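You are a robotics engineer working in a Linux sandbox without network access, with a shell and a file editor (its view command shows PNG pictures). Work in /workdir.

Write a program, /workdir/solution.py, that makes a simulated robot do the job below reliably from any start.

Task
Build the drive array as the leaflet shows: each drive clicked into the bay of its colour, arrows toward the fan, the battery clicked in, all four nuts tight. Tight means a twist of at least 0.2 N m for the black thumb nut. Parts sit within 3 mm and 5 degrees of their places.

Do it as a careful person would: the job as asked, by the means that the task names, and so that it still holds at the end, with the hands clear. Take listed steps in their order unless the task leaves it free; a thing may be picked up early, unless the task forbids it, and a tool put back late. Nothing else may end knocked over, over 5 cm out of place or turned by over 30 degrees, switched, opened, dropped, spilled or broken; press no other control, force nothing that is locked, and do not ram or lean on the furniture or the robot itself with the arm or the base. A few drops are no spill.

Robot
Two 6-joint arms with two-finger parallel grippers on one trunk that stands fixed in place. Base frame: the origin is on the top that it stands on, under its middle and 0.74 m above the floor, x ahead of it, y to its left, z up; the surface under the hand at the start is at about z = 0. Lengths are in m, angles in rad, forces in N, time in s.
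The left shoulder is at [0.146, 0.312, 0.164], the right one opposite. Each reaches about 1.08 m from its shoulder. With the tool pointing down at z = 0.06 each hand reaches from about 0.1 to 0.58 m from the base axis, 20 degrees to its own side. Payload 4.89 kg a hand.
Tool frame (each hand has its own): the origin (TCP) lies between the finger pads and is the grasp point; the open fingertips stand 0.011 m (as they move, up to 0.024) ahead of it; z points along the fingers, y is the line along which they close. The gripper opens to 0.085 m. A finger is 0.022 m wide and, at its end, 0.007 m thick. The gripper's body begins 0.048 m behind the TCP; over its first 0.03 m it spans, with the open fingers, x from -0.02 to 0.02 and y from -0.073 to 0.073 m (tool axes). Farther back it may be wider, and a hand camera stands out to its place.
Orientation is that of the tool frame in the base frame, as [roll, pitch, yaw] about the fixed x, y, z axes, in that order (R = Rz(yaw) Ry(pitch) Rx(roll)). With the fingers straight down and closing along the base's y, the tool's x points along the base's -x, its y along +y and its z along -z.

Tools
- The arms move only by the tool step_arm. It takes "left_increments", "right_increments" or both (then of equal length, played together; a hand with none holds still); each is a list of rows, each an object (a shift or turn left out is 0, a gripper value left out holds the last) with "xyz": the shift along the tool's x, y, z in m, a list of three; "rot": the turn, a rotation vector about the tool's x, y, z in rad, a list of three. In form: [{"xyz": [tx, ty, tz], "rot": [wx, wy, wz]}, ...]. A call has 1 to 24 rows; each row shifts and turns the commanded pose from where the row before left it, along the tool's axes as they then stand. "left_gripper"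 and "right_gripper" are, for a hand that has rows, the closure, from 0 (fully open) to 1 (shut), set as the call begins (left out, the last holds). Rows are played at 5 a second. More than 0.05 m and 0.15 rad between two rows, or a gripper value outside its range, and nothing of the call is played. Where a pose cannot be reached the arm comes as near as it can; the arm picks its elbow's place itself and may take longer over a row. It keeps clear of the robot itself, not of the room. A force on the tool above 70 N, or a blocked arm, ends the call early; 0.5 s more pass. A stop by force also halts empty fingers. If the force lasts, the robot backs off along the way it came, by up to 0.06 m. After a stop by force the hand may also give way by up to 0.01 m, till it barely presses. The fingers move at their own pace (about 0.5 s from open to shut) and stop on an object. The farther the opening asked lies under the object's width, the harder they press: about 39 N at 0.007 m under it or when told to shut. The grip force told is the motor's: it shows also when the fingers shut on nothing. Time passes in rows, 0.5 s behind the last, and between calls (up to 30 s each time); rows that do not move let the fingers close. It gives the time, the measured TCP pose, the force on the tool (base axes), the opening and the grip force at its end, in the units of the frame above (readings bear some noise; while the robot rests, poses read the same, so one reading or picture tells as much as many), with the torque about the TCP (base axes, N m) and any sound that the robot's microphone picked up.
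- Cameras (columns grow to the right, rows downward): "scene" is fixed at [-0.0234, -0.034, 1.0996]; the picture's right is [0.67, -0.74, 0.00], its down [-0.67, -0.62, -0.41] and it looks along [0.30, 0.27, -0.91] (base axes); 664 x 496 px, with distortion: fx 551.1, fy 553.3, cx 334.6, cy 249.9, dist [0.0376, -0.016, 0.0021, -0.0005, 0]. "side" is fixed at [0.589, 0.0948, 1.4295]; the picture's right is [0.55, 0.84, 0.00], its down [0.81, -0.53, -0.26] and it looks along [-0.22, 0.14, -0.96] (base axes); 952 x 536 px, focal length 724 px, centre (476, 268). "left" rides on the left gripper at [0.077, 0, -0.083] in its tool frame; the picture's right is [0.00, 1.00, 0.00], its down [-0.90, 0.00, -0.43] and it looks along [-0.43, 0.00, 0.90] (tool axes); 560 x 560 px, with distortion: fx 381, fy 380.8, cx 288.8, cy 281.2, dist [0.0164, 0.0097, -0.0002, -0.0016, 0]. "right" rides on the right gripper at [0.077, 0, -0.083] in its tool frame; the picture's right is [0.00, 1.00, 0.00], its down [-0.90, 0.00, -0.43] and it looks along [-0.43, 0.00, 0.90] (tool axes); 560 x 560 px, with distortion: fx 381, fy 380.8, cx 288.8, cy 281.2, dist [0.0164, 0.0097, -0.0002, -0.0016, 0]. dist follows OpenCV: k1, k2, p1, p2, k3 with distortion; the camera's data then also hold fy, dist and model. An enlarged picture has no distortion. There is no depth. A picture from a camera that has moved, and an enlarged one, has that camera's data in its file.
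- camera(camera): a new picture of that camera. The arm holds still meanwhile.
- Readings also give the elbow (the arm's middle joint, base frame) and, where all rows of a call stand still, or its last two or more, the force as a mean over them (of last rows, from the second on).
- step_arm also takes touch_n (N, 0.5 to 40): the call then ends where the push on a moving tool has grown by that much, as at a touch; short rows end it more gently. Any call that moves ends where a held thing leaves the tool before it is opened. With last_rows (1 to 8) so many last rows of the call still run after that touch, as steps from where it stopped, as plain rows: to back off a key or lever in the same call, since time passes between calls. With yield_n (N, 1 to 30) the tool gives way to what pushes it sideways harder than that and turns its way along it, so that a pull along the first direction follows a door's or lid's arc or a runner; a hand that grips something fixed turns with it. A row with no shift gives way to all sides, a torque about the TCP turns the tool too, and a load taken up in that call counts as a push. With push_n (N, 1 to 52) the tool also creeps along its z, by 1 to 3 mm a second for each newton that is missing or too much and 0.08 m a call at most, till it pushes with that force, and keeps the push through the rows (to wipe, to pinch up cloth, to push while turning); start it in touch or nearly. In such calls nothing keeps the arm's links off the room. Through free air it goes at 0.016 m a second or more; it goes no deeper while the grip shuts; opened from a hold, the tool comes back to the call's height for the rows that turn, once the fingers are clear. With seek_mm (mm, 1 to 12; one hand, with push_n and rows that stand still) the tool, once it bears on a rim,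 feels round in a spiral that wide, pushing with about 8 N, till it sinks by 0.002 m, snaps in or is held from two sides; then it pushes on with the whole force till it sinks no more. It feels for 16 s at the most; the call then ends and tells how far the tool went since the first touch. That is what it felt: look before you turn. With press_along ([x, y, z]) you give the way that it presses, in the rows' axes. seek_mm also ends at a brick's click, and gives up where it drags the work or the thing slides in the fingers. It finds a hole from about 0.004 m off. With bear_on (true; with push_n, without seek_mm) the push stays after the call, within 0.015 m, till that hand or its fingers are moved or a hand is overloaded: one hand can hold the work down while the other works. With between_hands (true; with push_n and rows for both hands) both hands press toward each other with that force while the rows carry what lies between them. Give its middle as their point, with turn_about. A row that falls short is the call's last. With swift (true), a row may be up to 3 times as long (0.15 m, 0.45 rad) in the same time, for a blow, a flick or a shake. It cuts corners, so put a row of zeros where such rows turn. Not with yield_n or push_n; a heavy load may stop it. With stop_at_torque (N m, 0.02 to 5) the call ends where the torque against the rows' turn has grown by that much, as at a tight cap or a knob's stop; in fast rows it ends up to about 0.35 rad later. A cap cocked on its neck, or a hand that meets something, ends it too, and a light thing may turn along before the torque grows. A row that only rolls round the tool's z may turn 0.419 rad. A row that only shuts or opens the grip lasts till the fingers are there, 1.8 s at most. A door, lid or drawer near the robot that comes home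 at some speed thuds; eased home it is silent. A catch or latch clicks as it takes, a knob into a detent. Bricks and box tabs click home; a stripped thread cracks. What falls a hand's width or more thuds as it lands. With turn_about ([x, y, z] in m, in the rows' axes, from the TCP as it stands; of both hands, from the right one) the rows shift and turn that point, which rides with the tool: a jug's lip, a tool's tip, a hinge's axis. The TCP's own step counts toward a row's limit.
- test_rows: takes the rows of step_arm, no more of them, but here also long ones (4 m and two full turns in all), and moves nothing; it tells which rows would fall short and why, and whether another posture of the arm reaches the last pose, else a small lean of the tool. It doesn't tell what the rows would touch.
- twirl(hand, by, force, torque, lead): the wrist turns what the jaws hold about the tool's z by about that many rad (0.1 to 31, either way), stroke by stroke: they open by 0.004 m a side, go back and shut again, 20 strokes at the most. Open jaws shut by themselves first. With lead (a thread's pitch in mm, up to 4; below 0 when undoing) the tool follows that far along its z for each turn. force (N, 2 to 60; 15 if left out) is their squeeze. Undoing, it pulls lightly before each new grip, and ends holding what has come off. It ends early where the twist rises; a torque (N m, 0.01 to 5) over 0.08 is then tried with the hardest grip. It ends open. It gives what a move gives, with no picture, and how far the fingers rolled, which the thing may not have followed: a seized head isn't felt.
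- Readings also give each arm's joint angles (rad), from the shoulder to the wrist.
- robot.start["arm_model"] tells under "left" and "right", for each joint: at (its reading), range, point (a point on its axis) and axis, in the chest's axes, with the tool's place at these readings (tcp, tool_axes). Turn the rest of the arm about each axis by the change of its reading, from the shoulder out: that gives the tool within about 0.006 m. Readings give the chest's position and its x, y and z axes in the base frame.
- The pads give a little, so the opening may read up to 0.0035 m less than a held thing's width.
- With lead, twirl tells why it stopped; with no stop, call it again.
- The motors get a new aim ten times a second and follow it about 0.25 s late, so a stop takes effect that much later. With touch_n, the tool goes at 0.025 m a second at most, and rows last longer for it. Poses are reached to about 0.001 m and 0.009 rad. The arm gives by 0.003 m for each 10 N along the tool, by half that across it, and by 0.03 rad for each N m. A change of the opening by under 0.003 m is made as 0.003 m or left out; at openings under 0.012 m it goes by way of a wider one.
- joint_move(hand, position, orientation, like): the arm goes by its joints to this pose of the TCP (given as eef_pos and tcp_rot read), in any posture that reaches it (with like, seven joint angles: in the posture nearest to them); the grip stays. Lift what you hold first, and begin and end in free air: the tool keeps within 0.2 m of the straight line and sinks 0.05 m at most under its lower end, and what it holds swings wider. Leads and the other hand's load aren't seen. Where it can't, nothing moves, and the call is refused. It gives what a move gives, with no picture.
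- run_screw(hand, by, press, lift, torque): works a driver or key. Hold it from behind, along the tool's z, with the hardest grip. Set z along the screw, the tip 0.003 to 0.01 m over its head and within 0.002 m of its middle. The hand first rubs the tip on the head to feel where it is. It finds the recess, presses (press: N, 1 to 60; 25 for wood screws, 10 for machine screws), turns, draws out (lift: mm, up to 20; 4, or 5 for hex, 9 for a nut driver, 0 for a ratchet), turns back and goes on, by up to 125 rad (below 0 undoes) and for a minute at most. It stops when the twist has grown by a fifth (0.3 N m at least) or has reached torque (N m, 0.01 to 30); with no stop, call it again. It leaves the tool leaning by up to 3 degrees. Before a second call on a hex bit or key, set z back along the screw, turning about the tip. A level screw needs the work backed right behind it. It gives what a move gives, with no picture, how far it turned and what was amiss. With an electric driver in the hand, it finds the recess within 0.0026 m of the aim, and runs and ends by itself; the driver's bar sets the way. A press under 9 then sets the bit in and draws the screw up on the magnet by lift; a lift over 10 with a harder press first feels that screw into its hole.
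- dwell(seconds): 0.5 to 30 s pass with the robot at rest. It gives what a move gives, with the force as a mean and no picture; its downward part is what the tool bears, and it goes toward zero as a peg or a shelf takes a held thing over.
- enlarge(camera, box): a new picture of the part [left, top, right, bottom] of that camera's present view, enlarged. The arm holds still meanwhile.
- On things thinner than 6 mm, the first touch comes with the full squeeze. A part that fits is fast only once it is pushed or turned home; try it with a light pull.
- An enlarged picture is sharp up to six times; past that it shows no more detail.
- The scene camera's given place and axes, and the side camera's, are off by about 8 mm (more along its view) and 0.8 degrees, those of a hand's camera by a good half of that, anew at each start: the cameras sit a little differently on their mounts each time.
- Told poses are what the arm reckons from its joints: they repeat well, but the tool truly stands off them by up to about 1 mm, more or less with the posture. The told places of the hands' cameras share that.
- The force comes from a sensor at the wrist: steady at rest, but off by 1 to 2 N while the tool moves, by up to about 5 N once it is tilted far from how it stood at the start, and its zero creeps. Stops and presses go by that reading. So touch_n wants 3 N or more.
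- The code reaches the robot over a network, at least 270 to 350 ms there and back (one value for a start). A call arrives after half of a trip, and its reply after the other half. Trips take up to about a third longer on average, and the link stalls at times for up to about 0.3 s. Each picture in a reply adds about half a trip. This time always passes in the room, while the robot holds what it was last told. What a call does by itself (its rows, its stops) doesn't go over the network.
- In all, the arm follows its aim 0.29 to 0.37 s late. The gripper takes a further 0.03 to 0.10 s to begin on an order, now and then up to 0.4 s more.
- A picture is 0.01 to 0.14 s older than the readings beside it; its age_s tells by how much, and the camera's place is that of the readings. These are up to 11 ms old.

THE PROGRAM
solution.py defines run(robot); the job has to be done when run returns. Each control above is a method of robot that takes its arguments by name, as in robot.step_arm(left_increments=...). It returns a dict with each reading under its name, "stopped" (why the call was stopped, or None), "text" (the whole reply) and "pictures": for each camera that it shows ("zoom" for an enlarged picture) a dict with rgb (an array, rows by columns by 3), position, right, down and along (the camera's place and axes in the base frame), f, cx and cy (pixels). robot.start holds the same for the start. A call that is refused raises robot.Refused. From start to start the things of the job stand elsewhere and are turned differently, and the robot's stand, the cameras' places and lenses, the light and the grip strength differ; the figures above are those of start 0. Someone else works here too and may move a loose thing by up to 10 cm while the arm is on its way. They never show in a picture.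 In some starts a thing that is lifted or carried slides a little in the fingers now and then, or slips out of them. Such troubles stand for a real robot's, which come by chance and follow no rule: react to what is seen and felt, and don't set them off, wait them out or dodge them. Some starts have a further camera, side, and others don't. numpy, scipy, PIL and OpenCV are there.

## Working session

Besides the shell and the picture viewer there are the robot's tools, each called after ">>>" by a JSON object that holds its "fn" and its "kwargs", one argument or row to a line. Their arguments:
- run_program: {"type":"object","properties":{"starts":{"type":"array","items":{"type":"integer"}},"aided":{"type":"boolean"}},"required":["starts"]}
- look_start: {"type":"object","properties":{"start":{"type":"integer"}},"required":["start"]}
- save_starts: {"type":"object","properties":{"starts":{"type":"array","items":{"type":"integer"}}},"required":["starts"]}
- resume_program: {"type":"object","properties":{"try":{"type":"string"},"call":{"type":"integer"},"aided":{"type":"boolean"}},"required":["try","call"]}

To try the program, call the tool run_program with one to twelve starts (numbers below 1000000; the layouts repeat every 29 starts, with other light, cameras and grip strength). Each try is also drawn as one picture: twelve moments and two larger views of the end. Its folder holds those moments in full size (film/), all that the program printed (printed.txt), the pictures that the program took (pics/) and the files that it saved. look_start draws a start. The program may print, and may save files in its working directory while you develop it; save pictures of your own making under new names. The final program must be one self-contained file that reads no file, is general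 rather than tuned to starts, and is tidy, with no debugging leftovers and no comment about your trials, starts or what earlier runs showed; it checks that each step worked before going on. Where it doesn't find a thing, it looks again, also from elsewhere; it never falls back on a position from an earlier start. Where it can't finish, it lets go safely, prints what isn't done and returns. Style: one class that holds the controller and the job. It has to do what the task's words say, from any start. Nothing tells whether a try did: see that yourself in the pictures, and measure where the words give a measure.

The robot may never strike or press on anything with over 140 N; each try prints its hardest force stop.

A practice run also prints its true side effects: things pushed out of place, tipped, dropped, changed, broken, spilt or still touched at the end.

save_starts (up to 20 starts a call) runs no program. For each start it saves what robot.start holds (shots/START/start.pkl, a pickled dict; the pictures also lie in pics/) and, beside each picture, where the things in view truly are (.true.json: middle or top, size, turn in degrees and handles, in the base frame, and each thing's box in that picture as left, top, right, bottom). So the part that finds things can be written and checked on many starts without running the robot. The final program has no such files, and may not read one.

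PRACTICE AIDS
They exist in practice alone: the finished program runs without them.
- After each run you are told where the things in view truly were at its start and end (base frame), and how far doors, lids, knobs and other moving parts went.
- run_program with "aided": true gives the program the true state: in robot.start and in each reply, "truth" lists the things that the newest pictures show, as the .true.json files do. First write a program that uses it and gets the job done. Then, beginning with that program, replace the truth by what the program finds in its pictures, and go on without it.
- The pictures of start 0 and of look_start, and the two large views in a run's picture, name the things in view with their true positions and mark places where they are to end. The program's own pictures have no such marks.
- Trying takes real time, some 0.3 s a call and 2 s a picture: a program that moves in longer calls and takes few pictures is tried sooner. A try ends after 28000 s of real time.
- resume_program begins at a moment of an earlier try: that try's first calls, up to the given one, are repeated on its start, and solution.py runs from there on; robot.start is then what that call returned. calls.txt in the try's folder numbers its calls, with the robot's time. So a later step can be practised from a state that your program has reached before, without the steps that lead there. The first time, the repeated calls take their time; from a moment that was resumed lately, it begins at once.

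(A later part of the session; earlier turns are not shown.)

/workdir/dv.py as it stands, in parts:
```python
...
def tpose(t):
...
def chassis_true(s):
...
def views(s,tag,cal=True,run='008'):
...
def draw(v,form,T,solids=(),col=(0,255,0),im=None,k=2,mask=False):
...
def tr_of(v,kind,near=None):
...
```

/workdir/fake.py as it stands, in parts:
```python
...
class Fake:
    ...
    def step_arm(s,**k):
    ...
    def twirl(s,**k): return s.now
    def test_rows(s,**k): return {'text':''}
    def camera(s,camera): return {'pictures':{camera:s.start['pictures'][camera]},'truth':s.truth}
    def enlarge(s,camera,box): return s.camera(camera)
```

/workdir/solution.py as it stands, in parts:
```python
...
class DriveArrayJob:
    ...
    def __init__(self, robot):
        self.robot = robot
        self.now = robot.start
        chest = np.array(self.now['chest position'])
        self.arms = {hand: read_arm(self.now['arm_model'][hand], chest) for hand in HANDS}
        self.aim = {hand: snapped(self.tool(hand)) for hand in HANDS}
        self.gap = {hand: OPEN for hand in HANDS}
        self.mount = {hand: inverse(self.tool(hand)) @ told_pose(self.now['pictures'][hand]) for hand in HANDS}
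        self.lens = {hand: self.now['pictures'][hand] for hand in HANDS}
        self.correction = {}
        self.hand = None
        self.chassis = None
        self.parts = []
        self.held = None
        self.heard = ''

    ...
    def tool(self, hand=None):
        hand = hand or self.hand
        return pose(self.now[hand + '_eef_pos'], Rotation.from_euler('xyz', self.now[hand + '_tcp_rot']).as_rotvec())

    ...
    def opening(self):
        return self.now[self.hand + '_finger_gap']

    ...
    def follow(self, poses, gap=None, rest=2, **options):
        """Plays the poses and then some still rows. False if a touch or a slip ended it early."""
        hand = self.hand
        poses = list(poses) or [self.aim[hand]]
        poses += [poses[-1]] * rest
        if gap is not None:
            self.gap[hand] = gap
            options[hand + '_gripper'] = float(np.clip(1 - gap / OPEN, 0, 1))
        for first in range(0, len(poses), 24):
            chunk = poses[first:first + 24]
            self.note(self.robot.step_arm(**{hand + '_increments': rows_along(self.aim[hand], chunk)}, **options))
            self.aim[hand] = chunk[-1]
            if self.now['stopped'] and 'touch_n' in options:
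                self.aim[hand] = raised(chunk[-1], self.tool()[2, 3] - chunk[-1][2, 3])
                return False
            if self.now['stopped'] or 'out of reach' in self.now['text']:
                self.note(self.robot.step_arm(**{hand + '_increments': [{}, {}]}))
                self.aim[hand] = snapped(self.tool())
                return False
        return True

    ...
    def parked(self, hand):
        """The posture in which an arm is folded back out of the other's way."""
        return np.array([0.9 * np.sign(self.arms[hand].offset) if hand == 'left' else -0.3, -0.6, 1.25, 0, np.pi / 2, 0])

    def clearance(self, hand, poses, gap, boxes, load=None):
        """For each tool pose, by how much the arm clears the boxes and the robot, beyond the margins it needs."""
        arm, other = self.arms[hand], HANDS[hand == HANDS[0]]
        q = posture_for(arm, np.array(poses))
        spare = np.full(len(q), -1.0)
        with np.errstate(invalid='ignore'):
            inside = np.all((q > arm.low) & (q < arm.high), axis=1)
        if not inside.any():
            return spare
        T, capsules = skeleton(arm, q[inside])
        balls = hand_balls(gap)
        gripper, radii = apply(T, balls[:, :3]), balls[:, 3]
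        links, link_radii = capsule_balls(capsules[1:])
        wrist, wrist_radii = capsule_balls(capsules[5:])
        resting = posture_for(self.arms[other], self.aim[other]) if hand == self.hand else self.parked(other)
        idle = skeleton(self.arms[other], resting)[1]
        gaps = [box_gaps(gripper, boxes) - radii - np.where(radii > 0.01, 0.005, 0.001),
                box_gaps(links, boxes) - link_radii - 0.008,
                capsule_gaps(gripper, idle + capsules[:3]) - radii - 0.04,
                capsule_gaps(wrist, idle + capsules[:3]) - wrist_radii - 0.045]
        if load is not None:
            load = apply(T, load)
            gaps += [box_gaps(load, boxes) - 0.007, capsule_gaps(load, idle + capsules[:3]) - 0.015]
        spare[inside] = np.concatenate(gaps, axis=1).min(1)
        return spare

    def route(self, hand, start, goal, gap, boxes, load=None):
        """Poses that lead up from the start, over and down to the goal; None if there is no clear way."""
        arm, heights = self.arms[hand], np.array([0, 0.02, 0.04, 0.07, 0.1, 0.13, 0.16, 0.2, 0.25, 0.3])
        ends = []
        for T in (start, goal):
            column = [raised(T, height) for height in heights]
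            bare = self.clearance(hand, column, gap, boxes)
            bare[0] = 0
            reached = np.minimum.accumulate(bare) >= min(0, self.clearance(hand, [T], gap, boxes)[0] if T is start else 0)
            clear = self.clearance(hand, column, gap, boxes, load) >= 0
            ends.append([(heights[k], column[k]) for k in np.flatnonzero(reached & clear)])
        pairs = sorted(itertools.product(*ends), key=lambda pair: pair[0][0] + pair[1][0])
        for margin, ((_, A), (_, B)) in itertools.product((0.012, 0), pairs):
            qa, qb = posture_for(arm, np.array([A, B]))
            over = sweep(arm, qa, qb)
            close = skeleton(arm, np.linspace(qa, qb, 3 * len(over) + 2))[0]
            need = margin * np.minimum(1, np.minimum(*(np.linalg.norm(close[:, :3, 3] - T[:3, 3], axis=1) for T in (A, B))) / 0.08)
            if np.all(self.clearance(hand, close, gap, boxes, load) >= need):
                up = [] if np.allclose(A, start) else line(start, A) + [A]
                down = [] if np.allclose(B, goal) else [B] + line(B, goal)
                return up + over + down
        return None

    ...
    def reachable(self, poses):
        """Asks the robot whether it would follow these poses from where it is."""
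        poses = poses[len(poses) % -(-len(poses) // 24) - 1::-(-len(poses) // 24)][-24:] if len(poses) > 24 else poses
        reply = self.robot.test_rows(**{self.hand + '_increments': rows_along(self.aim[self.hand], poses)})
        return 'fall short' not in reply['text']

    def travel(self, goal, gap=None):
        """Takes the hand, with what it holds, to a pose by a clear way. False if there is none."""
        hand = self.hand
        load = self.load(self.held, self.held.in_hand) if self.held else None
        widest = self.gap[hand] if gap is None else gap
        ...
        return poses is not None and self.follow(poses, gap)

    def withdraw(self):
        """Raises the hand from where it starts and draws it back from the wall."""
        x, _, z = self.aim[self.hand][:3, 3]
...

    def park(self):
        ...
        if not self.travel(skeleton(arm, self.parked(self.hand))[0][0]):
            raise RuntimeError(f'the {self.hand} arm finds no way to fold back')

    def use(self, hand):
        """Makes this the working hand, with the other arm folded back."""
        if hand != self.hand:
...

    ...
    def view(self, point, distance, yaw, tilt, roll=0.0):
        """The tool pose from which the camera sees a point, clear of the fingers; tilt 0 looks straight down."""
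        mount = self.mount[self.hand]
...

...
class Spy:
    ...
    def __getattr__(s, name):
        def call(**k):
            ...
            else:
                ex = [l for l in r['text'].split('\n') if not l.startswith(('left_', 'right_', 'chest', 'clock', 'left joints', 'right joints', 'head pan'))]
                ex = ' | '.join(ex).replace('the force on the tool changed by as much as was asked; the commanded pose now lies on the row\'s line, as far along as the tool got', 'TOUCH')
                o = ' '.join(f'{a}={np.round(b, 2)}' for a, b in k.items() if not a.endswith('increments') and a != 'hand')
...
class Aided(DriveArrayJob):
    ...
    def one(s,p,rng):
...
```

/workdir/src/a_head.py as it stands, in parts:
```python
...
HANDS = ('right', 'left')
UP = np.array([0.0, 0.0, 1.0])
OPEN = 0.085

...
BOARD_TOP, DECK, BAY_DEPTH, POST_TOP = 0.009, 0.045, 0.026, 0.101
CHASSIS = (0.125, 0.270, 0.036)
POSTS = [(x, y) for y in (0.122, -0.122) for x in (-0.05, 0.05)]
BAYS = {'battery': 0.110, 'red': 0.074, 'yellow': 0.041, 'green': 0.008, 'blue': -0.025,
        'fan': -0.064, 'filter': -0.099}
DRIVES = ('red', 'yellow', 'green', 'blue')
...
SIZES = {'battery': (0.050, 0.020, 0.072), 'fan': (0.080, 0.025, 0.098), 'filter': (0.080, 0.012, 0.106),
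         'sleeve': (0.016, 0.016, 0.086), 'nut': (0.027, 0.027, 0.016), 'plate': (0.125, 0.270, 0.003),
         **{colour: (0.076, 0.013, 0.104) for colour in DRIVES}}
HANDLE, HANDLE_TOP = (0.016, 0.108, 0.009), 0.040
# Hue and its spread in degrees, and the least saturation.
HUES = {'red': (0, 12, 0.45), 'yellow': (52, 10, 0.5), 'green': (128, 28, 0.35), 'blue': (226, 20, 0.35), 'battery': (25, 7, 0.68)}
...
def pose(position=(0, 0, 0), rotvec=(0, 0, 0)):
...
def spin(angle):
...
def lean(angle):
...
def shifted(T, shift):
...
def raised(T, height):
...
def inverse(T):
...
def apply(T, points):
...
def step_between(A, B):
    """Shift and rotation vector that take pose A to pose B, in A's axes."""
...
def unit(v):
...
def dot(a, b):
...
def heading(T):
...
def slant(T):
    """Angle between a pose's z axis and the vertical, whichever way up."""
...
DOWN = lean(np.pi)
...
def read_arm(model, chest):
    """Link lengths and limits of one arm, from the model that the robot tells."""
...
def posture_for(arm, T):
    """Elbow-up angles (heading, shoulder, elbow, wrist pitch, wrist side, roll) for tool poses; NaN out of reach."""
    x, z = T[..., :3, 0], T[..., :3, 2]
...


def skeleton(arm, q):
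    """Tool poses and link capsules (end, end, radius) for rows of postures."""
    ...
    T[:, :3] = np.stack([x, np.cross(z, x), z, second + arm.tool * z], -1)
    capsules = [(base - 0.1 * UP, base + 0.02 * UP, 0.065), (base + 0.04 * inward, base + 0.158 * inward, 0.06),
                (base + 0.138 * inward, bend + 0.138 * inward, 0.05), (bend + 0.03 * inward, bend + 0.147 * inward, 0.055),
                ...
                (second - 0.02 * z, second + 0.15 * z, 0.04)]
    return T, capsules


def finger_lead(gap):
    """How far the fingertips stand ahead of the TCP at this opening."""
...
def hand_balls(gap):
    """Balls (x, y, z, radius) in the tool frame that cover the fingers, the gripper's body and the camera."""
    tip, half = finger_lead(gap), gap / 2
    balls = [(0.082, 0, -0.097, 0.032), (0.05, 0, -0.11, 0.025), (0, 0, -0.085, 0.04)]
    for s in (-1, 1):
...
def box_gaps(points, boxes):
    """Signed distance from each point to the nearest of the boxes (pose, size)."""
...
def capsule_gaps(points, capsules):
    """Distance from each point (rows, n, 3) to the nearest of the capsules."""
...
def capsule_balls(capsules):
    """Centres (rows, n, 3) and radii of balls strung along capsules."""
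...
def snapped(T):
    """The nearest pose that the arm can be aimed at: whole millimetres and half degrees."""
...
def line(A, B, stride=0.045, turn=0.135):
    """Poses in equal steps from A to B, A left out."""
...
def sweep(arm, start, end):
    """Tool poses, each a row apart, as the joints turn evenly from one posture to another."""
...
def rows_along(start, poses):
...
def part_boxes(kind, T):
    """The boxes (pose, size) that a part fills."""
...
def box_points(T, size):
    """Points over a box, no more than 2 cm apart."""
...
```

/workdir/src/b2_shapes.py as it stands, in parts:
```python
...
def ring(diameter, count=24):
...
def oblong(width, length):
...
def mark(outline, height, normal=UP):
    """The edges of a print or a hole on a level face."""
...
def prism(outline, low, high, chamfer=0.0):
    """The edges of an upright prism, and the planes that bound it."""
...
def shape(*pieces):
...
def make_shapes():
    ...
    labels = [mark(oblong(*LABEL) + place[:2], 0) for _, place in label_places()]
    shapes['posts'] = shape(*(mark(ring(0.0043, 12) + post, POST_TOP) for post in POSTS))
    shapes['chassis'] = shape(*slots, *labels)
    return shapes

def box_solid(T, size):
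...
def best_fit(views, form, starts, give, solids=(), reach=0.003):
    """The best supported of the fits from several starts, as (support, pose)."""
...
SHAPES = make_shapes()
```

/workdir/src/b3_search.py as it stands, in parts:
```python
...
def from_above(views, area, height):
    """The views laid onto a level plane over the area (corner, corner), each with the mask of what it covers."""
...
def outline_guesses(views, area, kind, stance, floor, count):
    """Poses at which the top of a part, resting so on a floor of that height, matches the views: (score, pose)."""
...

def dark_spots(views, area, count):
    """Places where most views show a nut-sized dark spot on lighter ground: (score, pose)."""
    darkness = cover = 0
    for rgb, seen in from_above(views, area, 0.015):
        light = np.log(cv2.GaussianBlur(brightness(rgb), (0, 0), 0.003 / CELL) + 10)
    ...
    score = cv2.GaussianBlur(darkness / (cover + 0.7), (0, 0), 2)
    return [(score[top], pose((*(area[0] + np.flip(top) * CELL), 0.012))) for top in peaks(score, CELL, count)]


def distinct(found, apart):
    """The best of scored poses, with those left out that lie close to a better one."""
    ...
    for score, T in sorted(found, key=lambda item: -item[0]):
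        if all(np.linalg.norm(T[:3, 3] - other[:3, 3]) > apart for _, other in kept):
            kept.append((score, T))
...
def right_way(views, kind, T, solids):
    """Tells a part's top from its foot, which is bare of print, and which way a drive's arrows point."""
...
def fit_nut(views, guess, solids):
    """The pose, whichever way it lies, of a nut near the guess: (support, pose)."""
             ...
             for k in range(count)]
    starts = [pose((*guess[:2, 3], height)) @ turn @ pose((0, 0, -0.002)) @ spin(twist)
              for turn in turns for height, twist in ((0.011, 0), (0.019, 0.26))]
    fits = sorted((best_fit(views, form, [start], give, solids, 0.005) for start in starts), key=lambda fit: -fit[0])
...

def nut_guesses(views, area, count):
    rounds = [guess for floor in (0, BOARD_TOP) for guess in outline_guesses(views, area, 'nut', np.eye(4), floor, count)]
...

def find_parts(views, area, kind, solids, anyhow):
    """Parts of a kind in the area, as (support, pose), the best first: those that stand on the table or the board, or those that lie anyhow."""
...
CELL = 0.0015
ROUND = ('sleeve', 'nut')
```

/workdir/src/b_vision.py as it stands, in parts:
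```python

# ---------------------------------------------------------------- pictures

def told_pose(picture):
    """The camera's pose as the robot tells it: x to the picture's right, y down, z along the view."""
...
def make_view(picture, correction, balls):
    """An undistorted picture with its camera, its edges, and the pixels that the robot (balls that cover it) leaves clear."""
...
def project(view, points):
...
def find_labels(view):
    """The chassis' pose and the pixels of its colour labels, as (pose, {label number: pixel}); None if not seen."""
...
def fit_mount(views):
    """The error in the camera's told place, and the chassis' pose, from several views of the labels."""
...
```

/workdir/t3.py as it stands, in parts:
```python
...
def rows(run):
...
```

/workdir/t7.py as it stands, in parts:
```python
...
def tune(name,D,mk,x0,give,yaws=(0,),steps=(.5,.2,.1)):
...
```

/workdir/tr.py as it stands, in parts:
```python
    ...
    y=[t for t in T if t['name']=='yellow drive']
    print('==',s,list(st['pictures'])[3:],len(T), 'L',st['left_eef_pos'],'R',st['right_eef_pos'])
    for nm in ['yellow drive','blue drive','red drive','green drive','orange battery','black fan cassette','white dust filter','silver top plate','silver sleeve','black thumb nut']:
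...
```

```bash
cd /workdir && cat > t13.py <<'E'
from t9 import *
rng=np.random.default_rng(0)
for s in map(int,sys.argv[1:]):
    G={}
    for v in views(s,('odd nut','look nut')):
        t=tr_of(v,'nut')
        if t: G.setdefault(tuple(np.round(t['centre'],2)),[t]).append(v)
    o=[]
    for t,*V in G.values():
        if len(V)<2: continue
        V=V[:3]; T0=tpose(t); t0=time.time(); sp,T=fit_nut(V,shifted(T0,rng.normal(0,.002,3)),())
        alt=best_fit(V,SHAPES['nut'],[T@pose((0,0,.004))@lean(np.pi)@spin(a) for a in (0,.17,.35)],(.006,)*3+(.3,)*3,(),.002)[0]
        o.append('%dv %d/%d t%d/%d d%.1f'%(len(V),sp*100,alt*100,np.degrees(np.arccos(T[2,2])),t['tilt'],np.linalg.norm((T-T0)[:3,3])*1000))
    print(s,' | '.join(o),'%.1fs'%(time.time()-t0),flush=True)
E
export OMP_NUM_THREADS=1 OPENBLAS_NUM_THREADS=1; python t13.py 0 2 4 5 9 10 > v/o1.txt & python t13.py 13 14 15 17 21 22; wait; cat v/o1.txt
python - <<'E'
from t9 import *
V=views(4,'odd fan'); c=chassis_true(4)[:2,3]
F=find_parts(V,np.array([c+(.05,-.52),c+(.28,-.28)]),'fan',[],True); print([(round(s,2),T[:3,3]*1000,T[:3,2]*10) for s,T in F])
for sc,g in nut_guesses(V,np.array([c+(.05,-.52),c+(.28,-.28)]),3):
    sp,T=fit_nut(V,g,[box_solid(F[0][1],SIZES['fan'])]); print(round(sc,2),round(sp,2),T[:3,3]*1000,T[2,2])
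cv2.imwrite('v/a.png',draw(V[0],SHAPES['fan'],F[0][1]@pose((0,0,0)),k=1))
print(project(V[0],apply(F[0][1],(0,0,.049))))
E
```

```text
13 3v 87/60 t19/20 d0.8 | 3v 90/65 t0/0 d0.4 | 2v 91/62 t0/0 d0.3 | 3v 89/61 t19/19 d1.0 1.1s
14 2v 86/56 t0/0 d2.2 | 2v 86/57 t0/0 d1.4 | 3v 85/53 t28/28 d1.7 0.9s
15 2v 92/63 t0/0 d1.1 | 2v 91/63 t0/0 d0.8 | 2v 81/55 t0/0 d0.5 | 3v 85/79 t179/180 d1.0 1.3s
17 2v 90/65 t0/0 d1.4 | 2v 89/64 t0/0 d1.5 | 3v 79/63 t19/18 d2.0 | 2v 91/65 t0/0 d1.6 0.6s
21 3v 87/62 t0/0 d0.6 | 3v 87/58 t0/0 d0.7 | 3v 89/62 t0/0 d1.0 | 3v 85/62 t0/0 d0.8 1.3s
22 3v 88/66 t61/61 d0.4 | 2v 90/63 t0/0 d0.6 | 2v 90/61 t0/0 d0.1 | 2v 92/65 t0/0 d0.3 0.8s
0 3v 86/65 t0/0 d0.8 | 3v 87/61 t19/19 d0.9 | 3v 87/62 t0/0 d0.7 | 3v 84/72 t128/128 d0.6 1.1s
2 3v 85/67 t0/0 d1.3 | 3v 88/65 t0/0 d1.4 | 3v 90/70 t0/0 d0.9 | 3v 89/70 t18/19 d0.6 0.9s
4 3v 86/60 t0/0 d1.0 | 2v 92/66 t0/0 d1.0 | 3v 87/61 t0/0 d1.3 | 2v 87/60 t0/0 d0.9 0.6s
5 3v 88/67 t0/0 d1.2 | 3v 92/66 t0/0 d0.6 | 3v 88/64 t15/16 d0.7 | 3v 87/64 t0/0 d0.9 1.0s
9 3v 89/66 t1/0 d0.7 | 2v 91/61 t0/0 d1.1 | 3v 83/66 t89/90 d1.3 | 3v 90/63 t0/0 d1.0 0.9s
10 3v 88/58 t16/16 d1.4 | 3v 84/62 t0/0 d1.7 | 3v 78/57 t0/0 d1.6 | 3v 83/59 t1/0 d0.9 1.4s
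[(np.float64(0.9), array([ 391.6, -303.9,   29.8]), array([-2.9, -9.6, -0. ])), (np.float64(0.54), array([ 390.6, -307.5,  110.1]), array([-1.7, -3.2,  9.3])), (np.float64(0.52), array([ 403.4, -316.3,   57.2]), array([-9.1,  2.8, -3.1])), (np.float64(0.41), array([ 407.3, -279.8,   43.7]), array([-9.2,  4. ,  0.4])), (np.float64(0.38), array([ 443.6, -314. ,   52.6]), array([-3.2,  8.6, -3.9]))]
0.39 0.46 [ 335.3 -316.8   13.9] 0.9878518206132783
0.33 0.67 [ 434.1 -273.5   11.1] 0.000796326710733325
0.33 0.0 [ 402. -307.    9.] 1.0
[162.1 365.6]
```

```bash
cd /workdir && cat > t8.py <<'E'
from t7 import *
D=[(views(s,'survey'),chassis_true(s)@pose((0,0,-DECK))) for s in (2,9,13,15,17,22)]
g=[1e-4]*3+[1e-4]*3
def rect(x): return np.array([(x[1],x[3]),(x[0],x[3]),(x[0],x[2]),(x[1],x[2])])
tune('board',D,lambda x:shape(mark(rect(x),x[4])),[-72,217,-339,338,9],g,steps=(1,.5))
tune('other',D,lambda x:shape(mark(rect([x[0],x[1],-.6,x[2]]),x[3])),[-72,217,-368,9],g,steps=(1,.5))
for h in (15,19,23,27):
  tune('holder',D[:3],lambda x:shape(mark(rect(x),x[4])),[97,200,-276,-170,h],g,steps=(2,1))
  tune('rack',D[:3],lambda x:shape(mark(rect(x),x[4])),[-37,62,159,320,h],g,steps=(2,1))
D=[(views(s,('odd nut','done sleeve','lift sleeve')),chassis_true(s)@pose((0,0,-DECK))) for s in (2,9,13)]
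for h in (22,26,30,34): tune('pegs',D,lambda x:shape(*[mark(ring(x[0],12)+(a,b),x[1]) for a in(-.0325,.0325) for b in (-.19,-.245)]),[5,h],[.001]*3+[1e-4]*3,steps=(1,))
E
python t8.py
```

```text
board 6 [-71.5, 217.0, -339.5, 339.5, 9.0] 0.461 -> 0.521
other 6 [-72.0, 217.0, -367.5, 9.0] 0.420 -> 0.430
holder 3 [97.0, 203.0, -276.0, -169.0, 12.0] 0.221 -> 0.379
rack 3 [-37.0, 65.0, 161.0, 317.0, 16.0] 0.230 -> 0.303
holder 3 [99.0, 202.0, -274.0, -168.0, 20.0] 0.199 -> 0.339
rack 3 [-37.0, 61.0, 159.0, 317.0, 21.0] 0.313 -> 0.375
holder 3 [98.0, 198.0, -275.0, -170.0, 23.0] 0.286 -> 0.428
rack 3 [-37.0, 61.0, 159.0, 322.0, 22.0] 0.301 -> 0.364
holder 3 [97.0, 201.0, -275.0, -170.0, 24.0] 0.266 -> 0.369
rack 3 [-35.0, 60.0, 155.0, 322.0, 27.0] 0.211 -> 0.314
pegs 3 [6.0, 19.0] 0.320 -> 0.329
pegs 3 [5.0, 27.0] 0.325 -> 0.327
pegs 3 [5.0, 31.0] 0.326 -> 0.327
pegs 3 [4.0, 35.0] 0.170 -> 0.177
```

```bash
cd /workdir && python - <<'E'
p='/workdir/src/a_head.py'; s=open(p).read()
a=s.index("    capsules = [(base - 0.1"); b=s.index("    return T, capsules")
s=s[:a]+'''    capsules = [(base - 0.1 * UP, base + 0.02 * UP, 0.075), (base + 0.125 * inward, bend + 0.125 * inward, 0.088),
                (bend, end, 0.058), (end - 0.013 * inward, first, 0.05), (first, second, 0.05), (second - 0.01 * z, second + 0.1 * z, 0.048)]
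'''+s[b:]
s=s.replace("HANDLE, HANDLE_TOP =","ROUND, CLICKING = ('sleeve', 'nut'), ('battery', *DRIVES)\nHANDLE, HANDLE_TOP =")
s=s.replace("# Hue and its","STEPS = (('battery', 'yellow', 'blue', 'red', 'green'), ('fan', 'filter'), ('sleeve',) * 4, ('plate',), ('nut',) * 4)\nNUT_TORQUE, PITCH_MM = 0.3, 1.0\n# Hue and its")
s=s.replace("balls = [(0.082, 0, -0.097, 0.032), (0.05, 0, -0.11, 0.025), (0, 0, -0.085, 0.04)]","balls = [(0.082, 0, -0.097, 0.032), (0.05, 0, -0.11, 0.025), (0, 0, -0.12, 0.042), (0, 0, -0.085, 0.04)]")
s+='''

def slab(x, y, top):
    """A box that stands on the table and spans these ranges."""
    return pose((np.mean(x), np.mean(y), 0)), (np.ptp(x), np.ptp(y), 2 * top)


def square(centre, half):
    return np.array([centre[:2] - half, centre[:2] + half])


def apart(A, B):
    """Distance and angle between two poses."""
    return [np.linalg.norm(step) for step in step_between(A, B)]


def backed(T, distance):
    """Tool poses drawn back as nearly upward as they can go without the fingers shifting along their closing line."""
    moved, closing = np.array(T), T[..., :3, 1]
    moved[..., :3, 3] += distance * unit(UP - closing * closing[..., 2:])
    return moved


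def make_grips(kind, tilts, depths, edgewise=False):
    """Ways to hold a part. A tilt is the fingers' angle to its axis; a depth is how far their tips pass a point 12 mm inside it."""
    frame, size = np.eye(4), np.array(SIZES[kind])
    if kind == 'plate':
        frame, size = pose((0, 0, HANDLE_TOP - 0.0135)), np.array([*HANDLE[:2], 0.024])
    if kind == 'plate' or edgewise:
        frame, size = frame @ spin(np.pi / 2), size[[1, 0, 2]]
    width, grips = size[1] - 0.001 * (kind == 'nut'), []
    for yaw, tilt, (rank, depth), spare in itertools.product((0, np.pi), np.radians(tilts), enumerate(depths), (0.012, 0.007)):
        turn = spin(yaw) @ (pose(rotvec=(0, np.pi + tilt, 0)))
        anchor = -np.sign(turn[:3, 2]) * (np.abs(turn[:3, 2]) > 0.64) * np.maximum(size / 2 - 0.012, 0)
        grips.append(Record(pose=frame @ pose(anchor) @ turn @ pose((0, 0, depth - finger_lead(width))), width=width,
                            gap=min(width + spare, OPEN), cost=0.25 * rank + 0.15 * (spare < 0.01)))
    return grips


def seating_grips(kind):
    """The grips in which a part can be put into its place."""
    if kind == 'nut':
        return make_grips(kind, [0], (0.005, 0.002, -0.001))
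    tilts = [0] if kind == 'plate' else [0, -8, 8, -15, 15, -22, 22, -30, 30, -38, 38]
    return make_grips(kind, tilts, (0.008,) if kind == 'plate' else (0.011, 0.005))


def turning_grips(kind, T):
    """The grips in which a part that lies at T can be lifted to be set down another way up."""
    if kind == 'plate':
        return seating_grips(kind)
    flat = kind in BAYS and abs(T[2, 1]) > 0.7
    return make_grips(kind, range(-165, 180, 15), (0, -0.004, -0.007) if flat else (0.005, 0.001, -0.003), flat)


def alike(kind, T):
    """Poses that a part's symmetry makes the same as T, as far as they offer other grips."""
    if kind == 'nut':
        return [T @ spin(k * np.pi / 6) for k in range(6)]
    if kind != 'sleeve':
        return [T]
    if slant(T) < 0.3:
        return [T @ spin(k * np.pi / 8) for k in range(8)]
    level = T @ spin(np.arctan2(T[2, 1], T[2, 0]))
    return [level, level @ lean(np.pi)]
'''
open(p,'w').write(s)
p='/workdir/src/b3_search.py'; s=open(p).read()
s=s.replace("ROUND = ('sleeve', 'nut')\n","")
s=s.replace("def dark_spots(views, area, count):","def dark_spots(views, area, floor, count):").replace("from_above(views, area, 0.015)","from_above(views, area, floor + 0.012)").replace("* CELL), 0.012))","* CELL), floor + 0.008))")
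s=s.replace("""    starts = [pose((*guess[:2, 3], height)) @""","""    starts = [pose(guess[:3, 3] + UP * height) @""").replace("((0.011, 0), (0.019, 0.26))","((-0.002, 0), (0.006, 0.26))")
a=s.index('def nut_guesses'); b=s.index('def find_parts')
s=s[:a]+'''def nut_guesses(views, area, floors, count):
    """Likely places of nuts on floors of these heights: (score, pose)."""
    rounds = [(score * 1.5, T) for floor in floors for score, T in outline_guesses(views, area, 'nut', np.eye(4), floor, count)]
    return distinct(rounds + dark_spots(views, area, np.mean(floors), count), 0.018)[:count]


'''+s[b:]
s=s.replace("def distinct(found, apart)","def distinct(found, spacing)").replace("> apart for","> spacing for")
open(p,'w').write(s)
p='/workdir/src/b2_shapes.py'; s=open(p).read()
a=s.index("    shapes['posts']"); b=s.index("    return shapes")
s=s[:a]+'''    posts = [piece for post in POSTS for piece in (prism(ring(0.006, 16) + post, 0, POST_TOP - 0.001), mark(ring(0.0043, 12) + post, POST_TOP))]
    shapes['chassis'] = shape(*slots, *labels, *posts, mark(oblong(*CHASSIS[:2]), 0))
    shapes['post'] = shape(prism(ring(0.006, 16), -0.011, -0.001), mark(ring(0.0043, 12), 0))
'''+s[b:]
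open(p,'w').write(s)
E
cat > src/c_motion.py <<'E'


class DriveArrayJob:
    """The controller for both arms, and the job that they do. A step that goes wrong raises RuntimeError and is tried anew."""

    def __init__(self, robot):
        self.robot = robot
        self.now = robot.start
        chest = np.array(self.now['chest position'])
        self.arms = {hand: read_arm(self.now['arm_model'][hand], chest) for hand in HANDS}
        self.aim = {hand: snapped(self.tool(hand)) for hand in HANDS}
        self.lens = {hand: self.now['pictures'][hand] for hand in HANDS}
        self.mount = {hand: inverse(self.tool(hand)) @ told_pose(self.lens[hand]) for hand in HANDS}
        self.correction = {hand: np.eye(4) for hand in HANDS}
        self.hand = HANDS[0]
        self.bench = None  # the frame on the table under the chassis, as it first stood
        self.chassis = None
        self.parts = []
        self.decoys = []  # sightings that a close look did not bear out
        self.shunned = []  # tool poses at which a grip came to nothing
        self.held = None
        self.heard = ''

    # ------------------------------------------------------------ moving

    def tool(self, hand=None):
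        hand = hand or self.hand
        return pose(self.now[hand + '_eef_pos'], Rotation.from_euler('xyz', self.now[hand + '_tcp_rot']).as_rotvec())

    def opening(self):
        return self.now[self.hand + '_finger_gap']

    def note(self, reply):
        """Takes in a move's reply, and raises if the held part has left the fingers."""
        self.now = reply
        self.heard += ' '.join(text for text in reply['text'].split('\n') if text.startswith('heard'))
        if self.held:
            self.held.pose = self.tool() @ self.held.in_hand
            if self.opening() < self.held.grip.width - 0.004:
                self.held, self.aim[self.hand] = None, self.tool()
                raise RuntimeError('it slipped out of the fingers')

    def follow(self, poses, gap=None, rest=2, **options):
        """Plays the poses and then some still rows. False if a touch or the arm's limits ended it early."""
        hand = self.hand
        poses = list(poses) or [self.aim[hand]]
        poses += [poses[-1]] * rest
        if gap is not None:
            options[hand + '_gripper'] = float(np.clip(1 - gap / OPEN, 0, 1))
        for first in range(0, len(poses), 24):
            start, chunk = self.aim[hand], poses[first:first + 24]
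            self.aim[hand] = chunk[-1]
            self.note(self.robot.step_arm(**{hand + '_increments': rows_along(start, chunk)}, **options))
            if 'as much as was asked' in self.now['text']:
                way = unit(chunk[-1][:3, 3] - start[:3, 3])
                self.aim[hand] = shifted(chunk[-1], way * dot(way, self.tool()[:3, 3] - chunk[-1][:3, 3]))
                return False
            if self.now['stopped'] or 'out of reach' in self.now['text']:
                self.note(self.robot.step_arm(**{hand + '_increments': [{}, {}]}))
                self.aim[hand] = self.tool()
                return False
        return True

    def glide(self, goal, stride=0.045, **options):
        return self.follow(line(self.aim[self.hand], goal, stride), **options)

    def rise(self, height, **options):
        return self.glide(raised(self.aim[self.hand], height), **options)

    def settle(self, goal, point=(0, 0, 0)):
        """Brings a point of the tool to where it would be at the goal, as exactly as the arm can be aimed."""
        for _ in range(3):
            lag = inverse(self.aim[self.hand]) @ self.tool()
            wanted, aims = goal @ inverse(lag), []
            for roll, pitch in itertools.product(np.radians([0, -0.5, 0.5]), repeat=2):
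                turned = snapped(wanted @ pose(rotvec=(roll, pitch, 0)))
                aims.append(snapped(shifted(turned, apply(goal, point) - apply(turned @ lag, point))))
            errors = [np.hypot(np.linalg.norm((apply(T, point) - apply(goal, point)) * (1, 1, 0.3)), 0.02 * apart(T, goal)[1])
                      for T in [aim @ lag for aim in aims] + [self.tool()]]
            if errors[-1] < min(errors[:-1]) + 0.00015:
                return
            if not self.glide(aims[np.argmin(errors[:-1])], stride=0.02):
                raise RuntimeError('the hand cannot get to its place')

    def fixtures(self):
        """The boxes of the drive rack, the fan holder and the chassis' body."""
        stands = slab((-0.037, 0.062), (0.159, 0.321), 0.022), slab((0.097, 0.2), (-0.275, -0.17), 0.023)
        return [(self.bench @ T, size) for T, size in stands] + [(self.chassis @ pose((0, 0, -CHASSIS[2] / 2)), CHASSIS)]

    def floors(self):
        """The boxes of the table, the kit's board and the board next to it."""
        boards = slab((-0.072, 0.217), (-0.34, 0.34), BOARD_TOP), slab((-0.072, 0.217), (-1.1, -0.367), BOARD_TOP)
        return [(pose((0.3, 0, -0.1)), (2, 3, 0.2))] + [(self.bench @ T, size) for T, size in boards]

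    def standing(self, without=None):
        """The boxes of all that stands on the floors: camera pole, other work, wall, leaflet, pegs, posts and parts."""
        boxes = [slab((-0.12, 0.05), (-0.045, 0.045), 0.075), slab((-0.26, -0.08), (-0.04, 0.04), 1.2)]
        if self.bench is None:
            return boxes
        room = [slab((-0.072, 0.217), (-1.1, -0.56), 0.06), slab((0.24, 0.46), (-0.95, -0.05), 0.08), slab((0.44, 0.64), (-1.5, 1.5), 1.5),
                (pose((0.36, 0.19, 0.11), (0, 0.54, 0)), (0.08, 0.45, 0.31))]
        room += [(pose((x, y, 0)), (0.006, 0.006, 0.06)) for x in (-0.0325, 0.0325) for y in (-0.19, -0.245)]
        boxes += [(self.bench @ T, size) for T, size in room] + self.fixtures()
        boxes += [(self.chassis @ pose((x, y, POST_TOP / 2)), (0.006, 0.006, POST_TOP)) for x, y in POSTS]
        return boxes + self.boxes_of_parts(without) + [(decoy.pose, (0.024, 0.024, 0.03)) for decoy in self.decoys if decoy.kind == 'nut']

    def boxes_of_parts(self, without=None):
        return [box for part in self.parts if part is not without for box in part_boxes(part.kind, part.pose)]

    def obstacles(self, without=None):
        if self.bench is None:
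            return self.standing() + [slab((0.12, 0.9), (-1.5, 1.5), 0.2), slab((-0.5, 0.9), (-1.5, 1.5), 0.01)]
        unseen = [] if self.parts else [(self.bench @ pose((0.05, 0, 0)), (0.6, 1.2, 0.27))]
        return self.floors() + self.standing(without) + unseen

    def parked(self, hand):
        """The posture in which an arm is folded back out of the other's way."""
        return np.array([-0.9 if hand == 'left' else -0.3, -0.6, 1.25, 0, np.pi / 2, 0])

    def clearance(self, hand, poses, gap, boxes, load=None):
        """For each tool pose, by how much the arm clears the boxes and the robot, beyond the margins it needs."""
        arm, other = self.arms[hand], HANDS[hand == HANDS[0]]
        q = posture_for(arm, np.array(poses))
        spare = np.full(len(q), -1.0)
        with np.errstate(invalid='ignore'):
            inside = np.all((q > arm.low) & (q < arm.high), axis=1)
        if not inside.any():
            return spare
        T, capsules = skeleton(arm, q[inside])
        balls = hand_balls(gap)
        gripper, radii = apply(T, balls[:, :3]), balls[:, 3]
        links, link_radii = capsule_balls(capsules[1:])
        wrist, wrist_radii = capsule_balls(capsules[3:])
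        resting = posture_for(self.arms[other], self.aim[other]) if hand == self.hand else self.parked(other)
        body = skeleton(self.arms[other], resting)[1] + capsules[:2]
        gaps = [box_gaps(gripper, boxes) - radii - np.where(radii > 0.01, 0.005, 0.001), box_gaps(links, boxes) - link_radii - 0.005,
                capsule_gaps(gripper, body) - radii - 0.012, capsule_gaps(wrist, body) - wrist_radii - 0.012]
        if load is not None:
            load = apply(T, load)
            gaps += [box_gaps(load, boxes) - 0.009, capsule_gaps(load, body) - 0.005]
        spare[inside] = np.concatenate(gaps, axis=1).min(1)
        return spare

    def route(self, hand, start, goal, gap, boxes, load=None):
        """Poses that lead up from the start, over and down to the goal; None if there is no clear way."""
        arm, heights = self.arms[hand], np.array([0, 0.02, 0.04, 0.07, 0.1, 0.13, 0.16, 0.2, 0.25, 0.3])
        ends = []
        for T in (start, goal):
            column = [raised(T, height) for height in heights]
            bare = self.clearance(hand, column, gap, boxes)
            reached = np.minimum.accumulate(bare) >= (min(0, bare[0]) - 0.003 if T is start else -0.002)
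            clear = self.clearance(hand, column, gap, boxes, load) >= 0
            ends.append([(heights[k], column[k]) for k in np.flatnonzero(reached & clear)])
        pairs = sorted(itertools.product(*ends), key=lambda pair: pair[0][0] + pair[1][0])
        for margin, ((_, A), (_, B)) in itertools.product((0.012, 0), pairs):
            qa, qb = posture_for(arm, np.array([A, B]))
            over = sweep(arm, qa, qb)
            close = skeleton(arm, np.linspace(qa, qb, 3 * len(over) + 2))[0]
            need = margin * np.minimum(1, np.minimum(*(np.linalg.norm(close[:, :3, 3] - T[:3, 3], axis=1) for T in (A, B))) / 0.08)
            if np.all(self.clearance(hand, close, gap, boxes, load) >= need - 1e-4):
                up = [] if np.allclose(A, start) else line(start, A) + [A]
                down = [] if np.allclose(B, goal) else [B] + line(B, goal)
                return up + over + down
        return None

    def reachable(self, poses):
        """Asks the robot whether it would follow these poses from where it is."""
        picked = [poses[k] for k in np.unique(np.linspace(len(poses) - 1, 0, 24).round().astype(int))]
        reply = self.robot.test_rows(**{self.hand + '_increments': rows_along(self.aim[self.hand], picked)})
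        return 'fall short' not in reply['text']

    def travel(self, goal, gap=None):
        """Takes the hand, with what it holds, to a pose by a clear way. False if there is none."""
        load = load_points(self.held.kind, self.held.in_hand) if self.held else None
        poses = self.route(self.hand, self.aim[self.hand], snapped(goal), gap or self.opening(), self.obstacles(self.held), load)
        return poses is not None and self.reachable(poses) and self.follow(poses, gap)

    def withdraw(self):
        """Raises the hand from where it starts and draws it back from the wall."""
        x, _, z = self.aim[self.hand][:3, 3]
        self.rise(0.42 - z, rest=0)
        self.glide(shifted(self.aim[self.hand], (min(0, 0.48 - x), 0, 0.06)), rest=0)

    def use(self, hand):
        """Makes this the working hand, with the other arm folded back."""
        if hand != self.hand:
            if not self.travel(skeleton(self.arms[self.hand], self.parked(self.hand))[0][0]):
                raise RuntimeError(f'the {self.hand} arm finds no way to fold back')
            self.hand = hand

    def change_hands(self):
        self.use(HANDS[self.hand == HANDS[0]])

    # ------------------------------------------------------------ choosing how to take a part, and where to

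    def seats(self, kind):
        """The free poses, in the chassis frame, that count as a part's place, and how deep it goes in there."""
        height, sleeve = SIZES[kind][2], SIZES['sleeve'][2]
        if kind in BAYS:
            return [pose((0, BAYS[kind], height / 2 - BAY_DEPTH)) @ spin(yaw) for yaw in (0, np.pi)[:1 if kind in DRIVES else 2]], BAY_DEPTH
        if kind == 'plate':
            return [pose((0, 0, sleeve + height / 2)) @ spin(yaw) for yaw in (0, np.pi)], POST_TOP - sleeve
        floor = 0 if kind == 'sleeve' else sleeve + SIZES['plate'][2]
        taken = [tuple(part.seat[:2, 3]) for part in self.parts if part.kind == kind and part.seat is not None]
        return [pose((*post, floor + height / 2)) @ spin(yaw) for post in POSTS if post not in taken
                for yaw in np.arange(8) * np.pi / 4], POST_TOP - floor

    def resting_places(self, part, stances):
        """Poses in which a part may be set down on a free, flat spot."""
        spots = [(x, y, 0) for x in (-0.13, -0.17) for y in np.arange(-0.28, 0.1, 0.04)]
        spots = apply(self.bench, spots + [(0.15, y, BOARD_TOP) for y in np.arange(-0.12, 0.29, 0.04)])
        room = box_gaps(spots + 0.01 * UP, self.standing(part) + [(pose(arm.base), (0.4, 0.4, 1)) for arm in self.arms.values()])
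        best = distinct([(min(free, 0.07) - 0.02 * np.linalg.norm(spot - part.pose[:3, 3]), pose(spot))
                         for free, spot in zip(room, spots) if free > max(SIZES[part.kind][:2]) / 2 + 0.012], 0.07)
        return [raised(spot, np.abs(stance[2, :3] @ SIZES[part.kind]) / 2) @ spin(yaw) @ stance
                for _, spot in best[:4] for stance in stances for yaw in np.arange(8) * np.pi / 4]

    def ways(self, part, grips, goals, depth):
        """Yields ways to take the part to one of the goals, clear by the robot's model, the simplest first."""
        boxes, sources, ways = self.obstacles(part), np.array(alike(part.kind, part.pose)), []
        for hand, grip in itertools.product(HANDS, grips if goals else []):
            takes, puts = sources @ grip.pose, np.array(goals) @ grip.pose
            if takes[:, 2, 2].min() > -0.4 or puts[:, 2, 2].min() > -0.4:
                continue
            spare = self.clearance(hand, [*takes, *backed(takes, 0.02), *backed(takes, self.hover(part))], grip.gap, boxes).reshape(3, -1).min(0)
            if spare.max() < 0:
                continue
            spare = np.minimum(spare, self.clearance(hand, takes, grip.width, boxes))
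            room = self.clearance(hand, [*puts, *raised(puts, depth + 0.02)], min(grip.width + 0.007, OPEN), boxes).reshape(2, -1).min(0)
            costs = []
            for poses, free in ((takes, spare), (puts, room)):
                roll = posture_for(self.arms[hand], poses)[:, 5]
                costs.append((np.where(free < 0, np.inf, 0.5 * np.arccos(-poses[:, 2, 2].clip(-1, 1)) + 0.03 * np.abs(roll) +
                                       20 * np.maximum(0, 0.008 - free)), roll))
            again = [sum(np.less(apart(take, old), (0.0025, 0.1)).all() for old in self.shunned) for take in takes]
            cost = (costs[0][0] + again)[:, None] + costs[1][0] + 0.05 * np.abs(costs[0][1][:, None] - costs[1][1])
            for i, k in zip(*np.unravel_index(np.argsort(cost, axis=None)[:3], cost.shape)):
                if np.isfinite(cost[i, k]):
                    ways.append(Record(cost=cost[i, k] + grip.cost + 0.3 * (hand != self.hand), hand=hand, grip=grip, source=sources[i], goal=k))
        for way in sorted(ways, key=lambda way: way.cost)[:30]:
            take, put = way.source @ way.grip.pose, goals[way.goal] @ way.grip.pose
            carry = self.route(way.hand, raised(take, LIFT), raised(put, depth + 0.02), way.grip.width, boxes,
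                               load_points(part.kind, inverse(way.grip.pose)))
            if carry is not None:
                way.path = [take, *carry, put]
                yield way

    def hover(self, part):
        """How far from its grip the hand stops for a last look at a part."""
        return 0.19 if part.kind == 'plate' else 0.05

    def choose(self, part, grips, goals, depth):
        """The simplest way that the robot itself also finds in reach, with that way's hand made ready; None if there is none."""
        for way in itertools.islice(self.ways(part, grips, goals, depth), 12):
            self.use(way.hand)
            approach = self.route(way.hand, self.aim[way.hand], backed(way.path[0], self.hover(part)), way.grip.gap, self.obstacles())
            if approach is not None and self.reachable(approach + way.path[:1]) and self.reachable(approach[::3] + way.path):
                return way
        return None
E
cat >> src/a_head.py <<'E'


def load_points(kind, in_hand):
    return np.concatenate([box_points(*box) for box in part_boxes(kind, in_hand)])
E
sed -i "s/^OPEN = 0.085/OPEN = 0.085\nLIFT = 0.035  # clears rack, holder and pegs/" src/a_head.py
cat > src/d_look.py <<'E'

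    # ------------------------------------------------------------ looking

    def viewpoint(self, point, distance, yaw, tilt):
        """The tool pose from which the camera sees a point, clear of the fingers; tilt 0 looks straight down."""
        mount = self.mount[self.hand]
        turned = spin(yaw) @ DOWN @ lean(np.arcsin(-mount[0, 2]) - tilt)
        return shifted(turned, point - apply(turned @ mount, unit(np.array([0, -0.15, 1])) * distance))

    def facing(self, point):
        return np.arctan2(*(point - self.arms[self.hand].base)[1::-1])

    def go_and_see(self, viewpoints):
        """Takes the camera to the first of the viewpoints that it can get to."""
        spare = self.clearance(self.hand, viewpoints, OPEN, self.obstacles())
        return any(self.travel(viewpoints[k], OPEN) for k in np.flatnonzero(spare > 0.004)[:6])

    def photo(self, points=None):
        """A view from the working hand's camera, enlarged round the points if any are given."""
        hand, lens = self.hand, self.lens[self.hand]
        extent = np.array(lens['rgb'].shape[1::-1])
        middle, half = extent / 2, extent.min() / 2
        if points is not None:
            seen = apply(inverse(self.tool() @ self.mount[hand] @ self.correction[hand]), points)
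            pixels = np.clip(lens['f'] * seen[:, :2] / np.maximum(seen[:, 2:], 0.01) + (lens['cx'], lens['cy']), 0, extent)
            half = np.clip(np.ptp(pixels, axis=0).max() / 2, half / 5, half)
            middle = np.clip((pixels.min(0) + pixels.max(0)) / 2, half, extent - half)
        picture = self.robot.enlarge(camera=hand, box=[int(side) for side in (*(middle - half), *(middle + half))])['pictures']['zoom']
        tool, balls = told_pose(picture) @ inverse(self.mount[hand]), hand_balls(self.opening())[3:]
        covers = [np.c_[apply(tool, balls[:, :3]), balls[:, 3]]]
        for side, arm in self.arms.items():
            centres, radii = capsule_balls(skeleton(arm, posture_for(arm, self.aim[side]))[1][:2])
            covers.append(np.c_[centres[0], radii * 0.8])
        view = make_view(picture, self.correction[hand], np.concatenate(covers))
        view.tool = tool
        return view

    def surroundings(self, part, margin):
        return np.concatenate([box_points(T, np.add(size, 2 * margin)) for T, size in part_boxes(part.kind, part.pose)])

    def solids(self, without=None):
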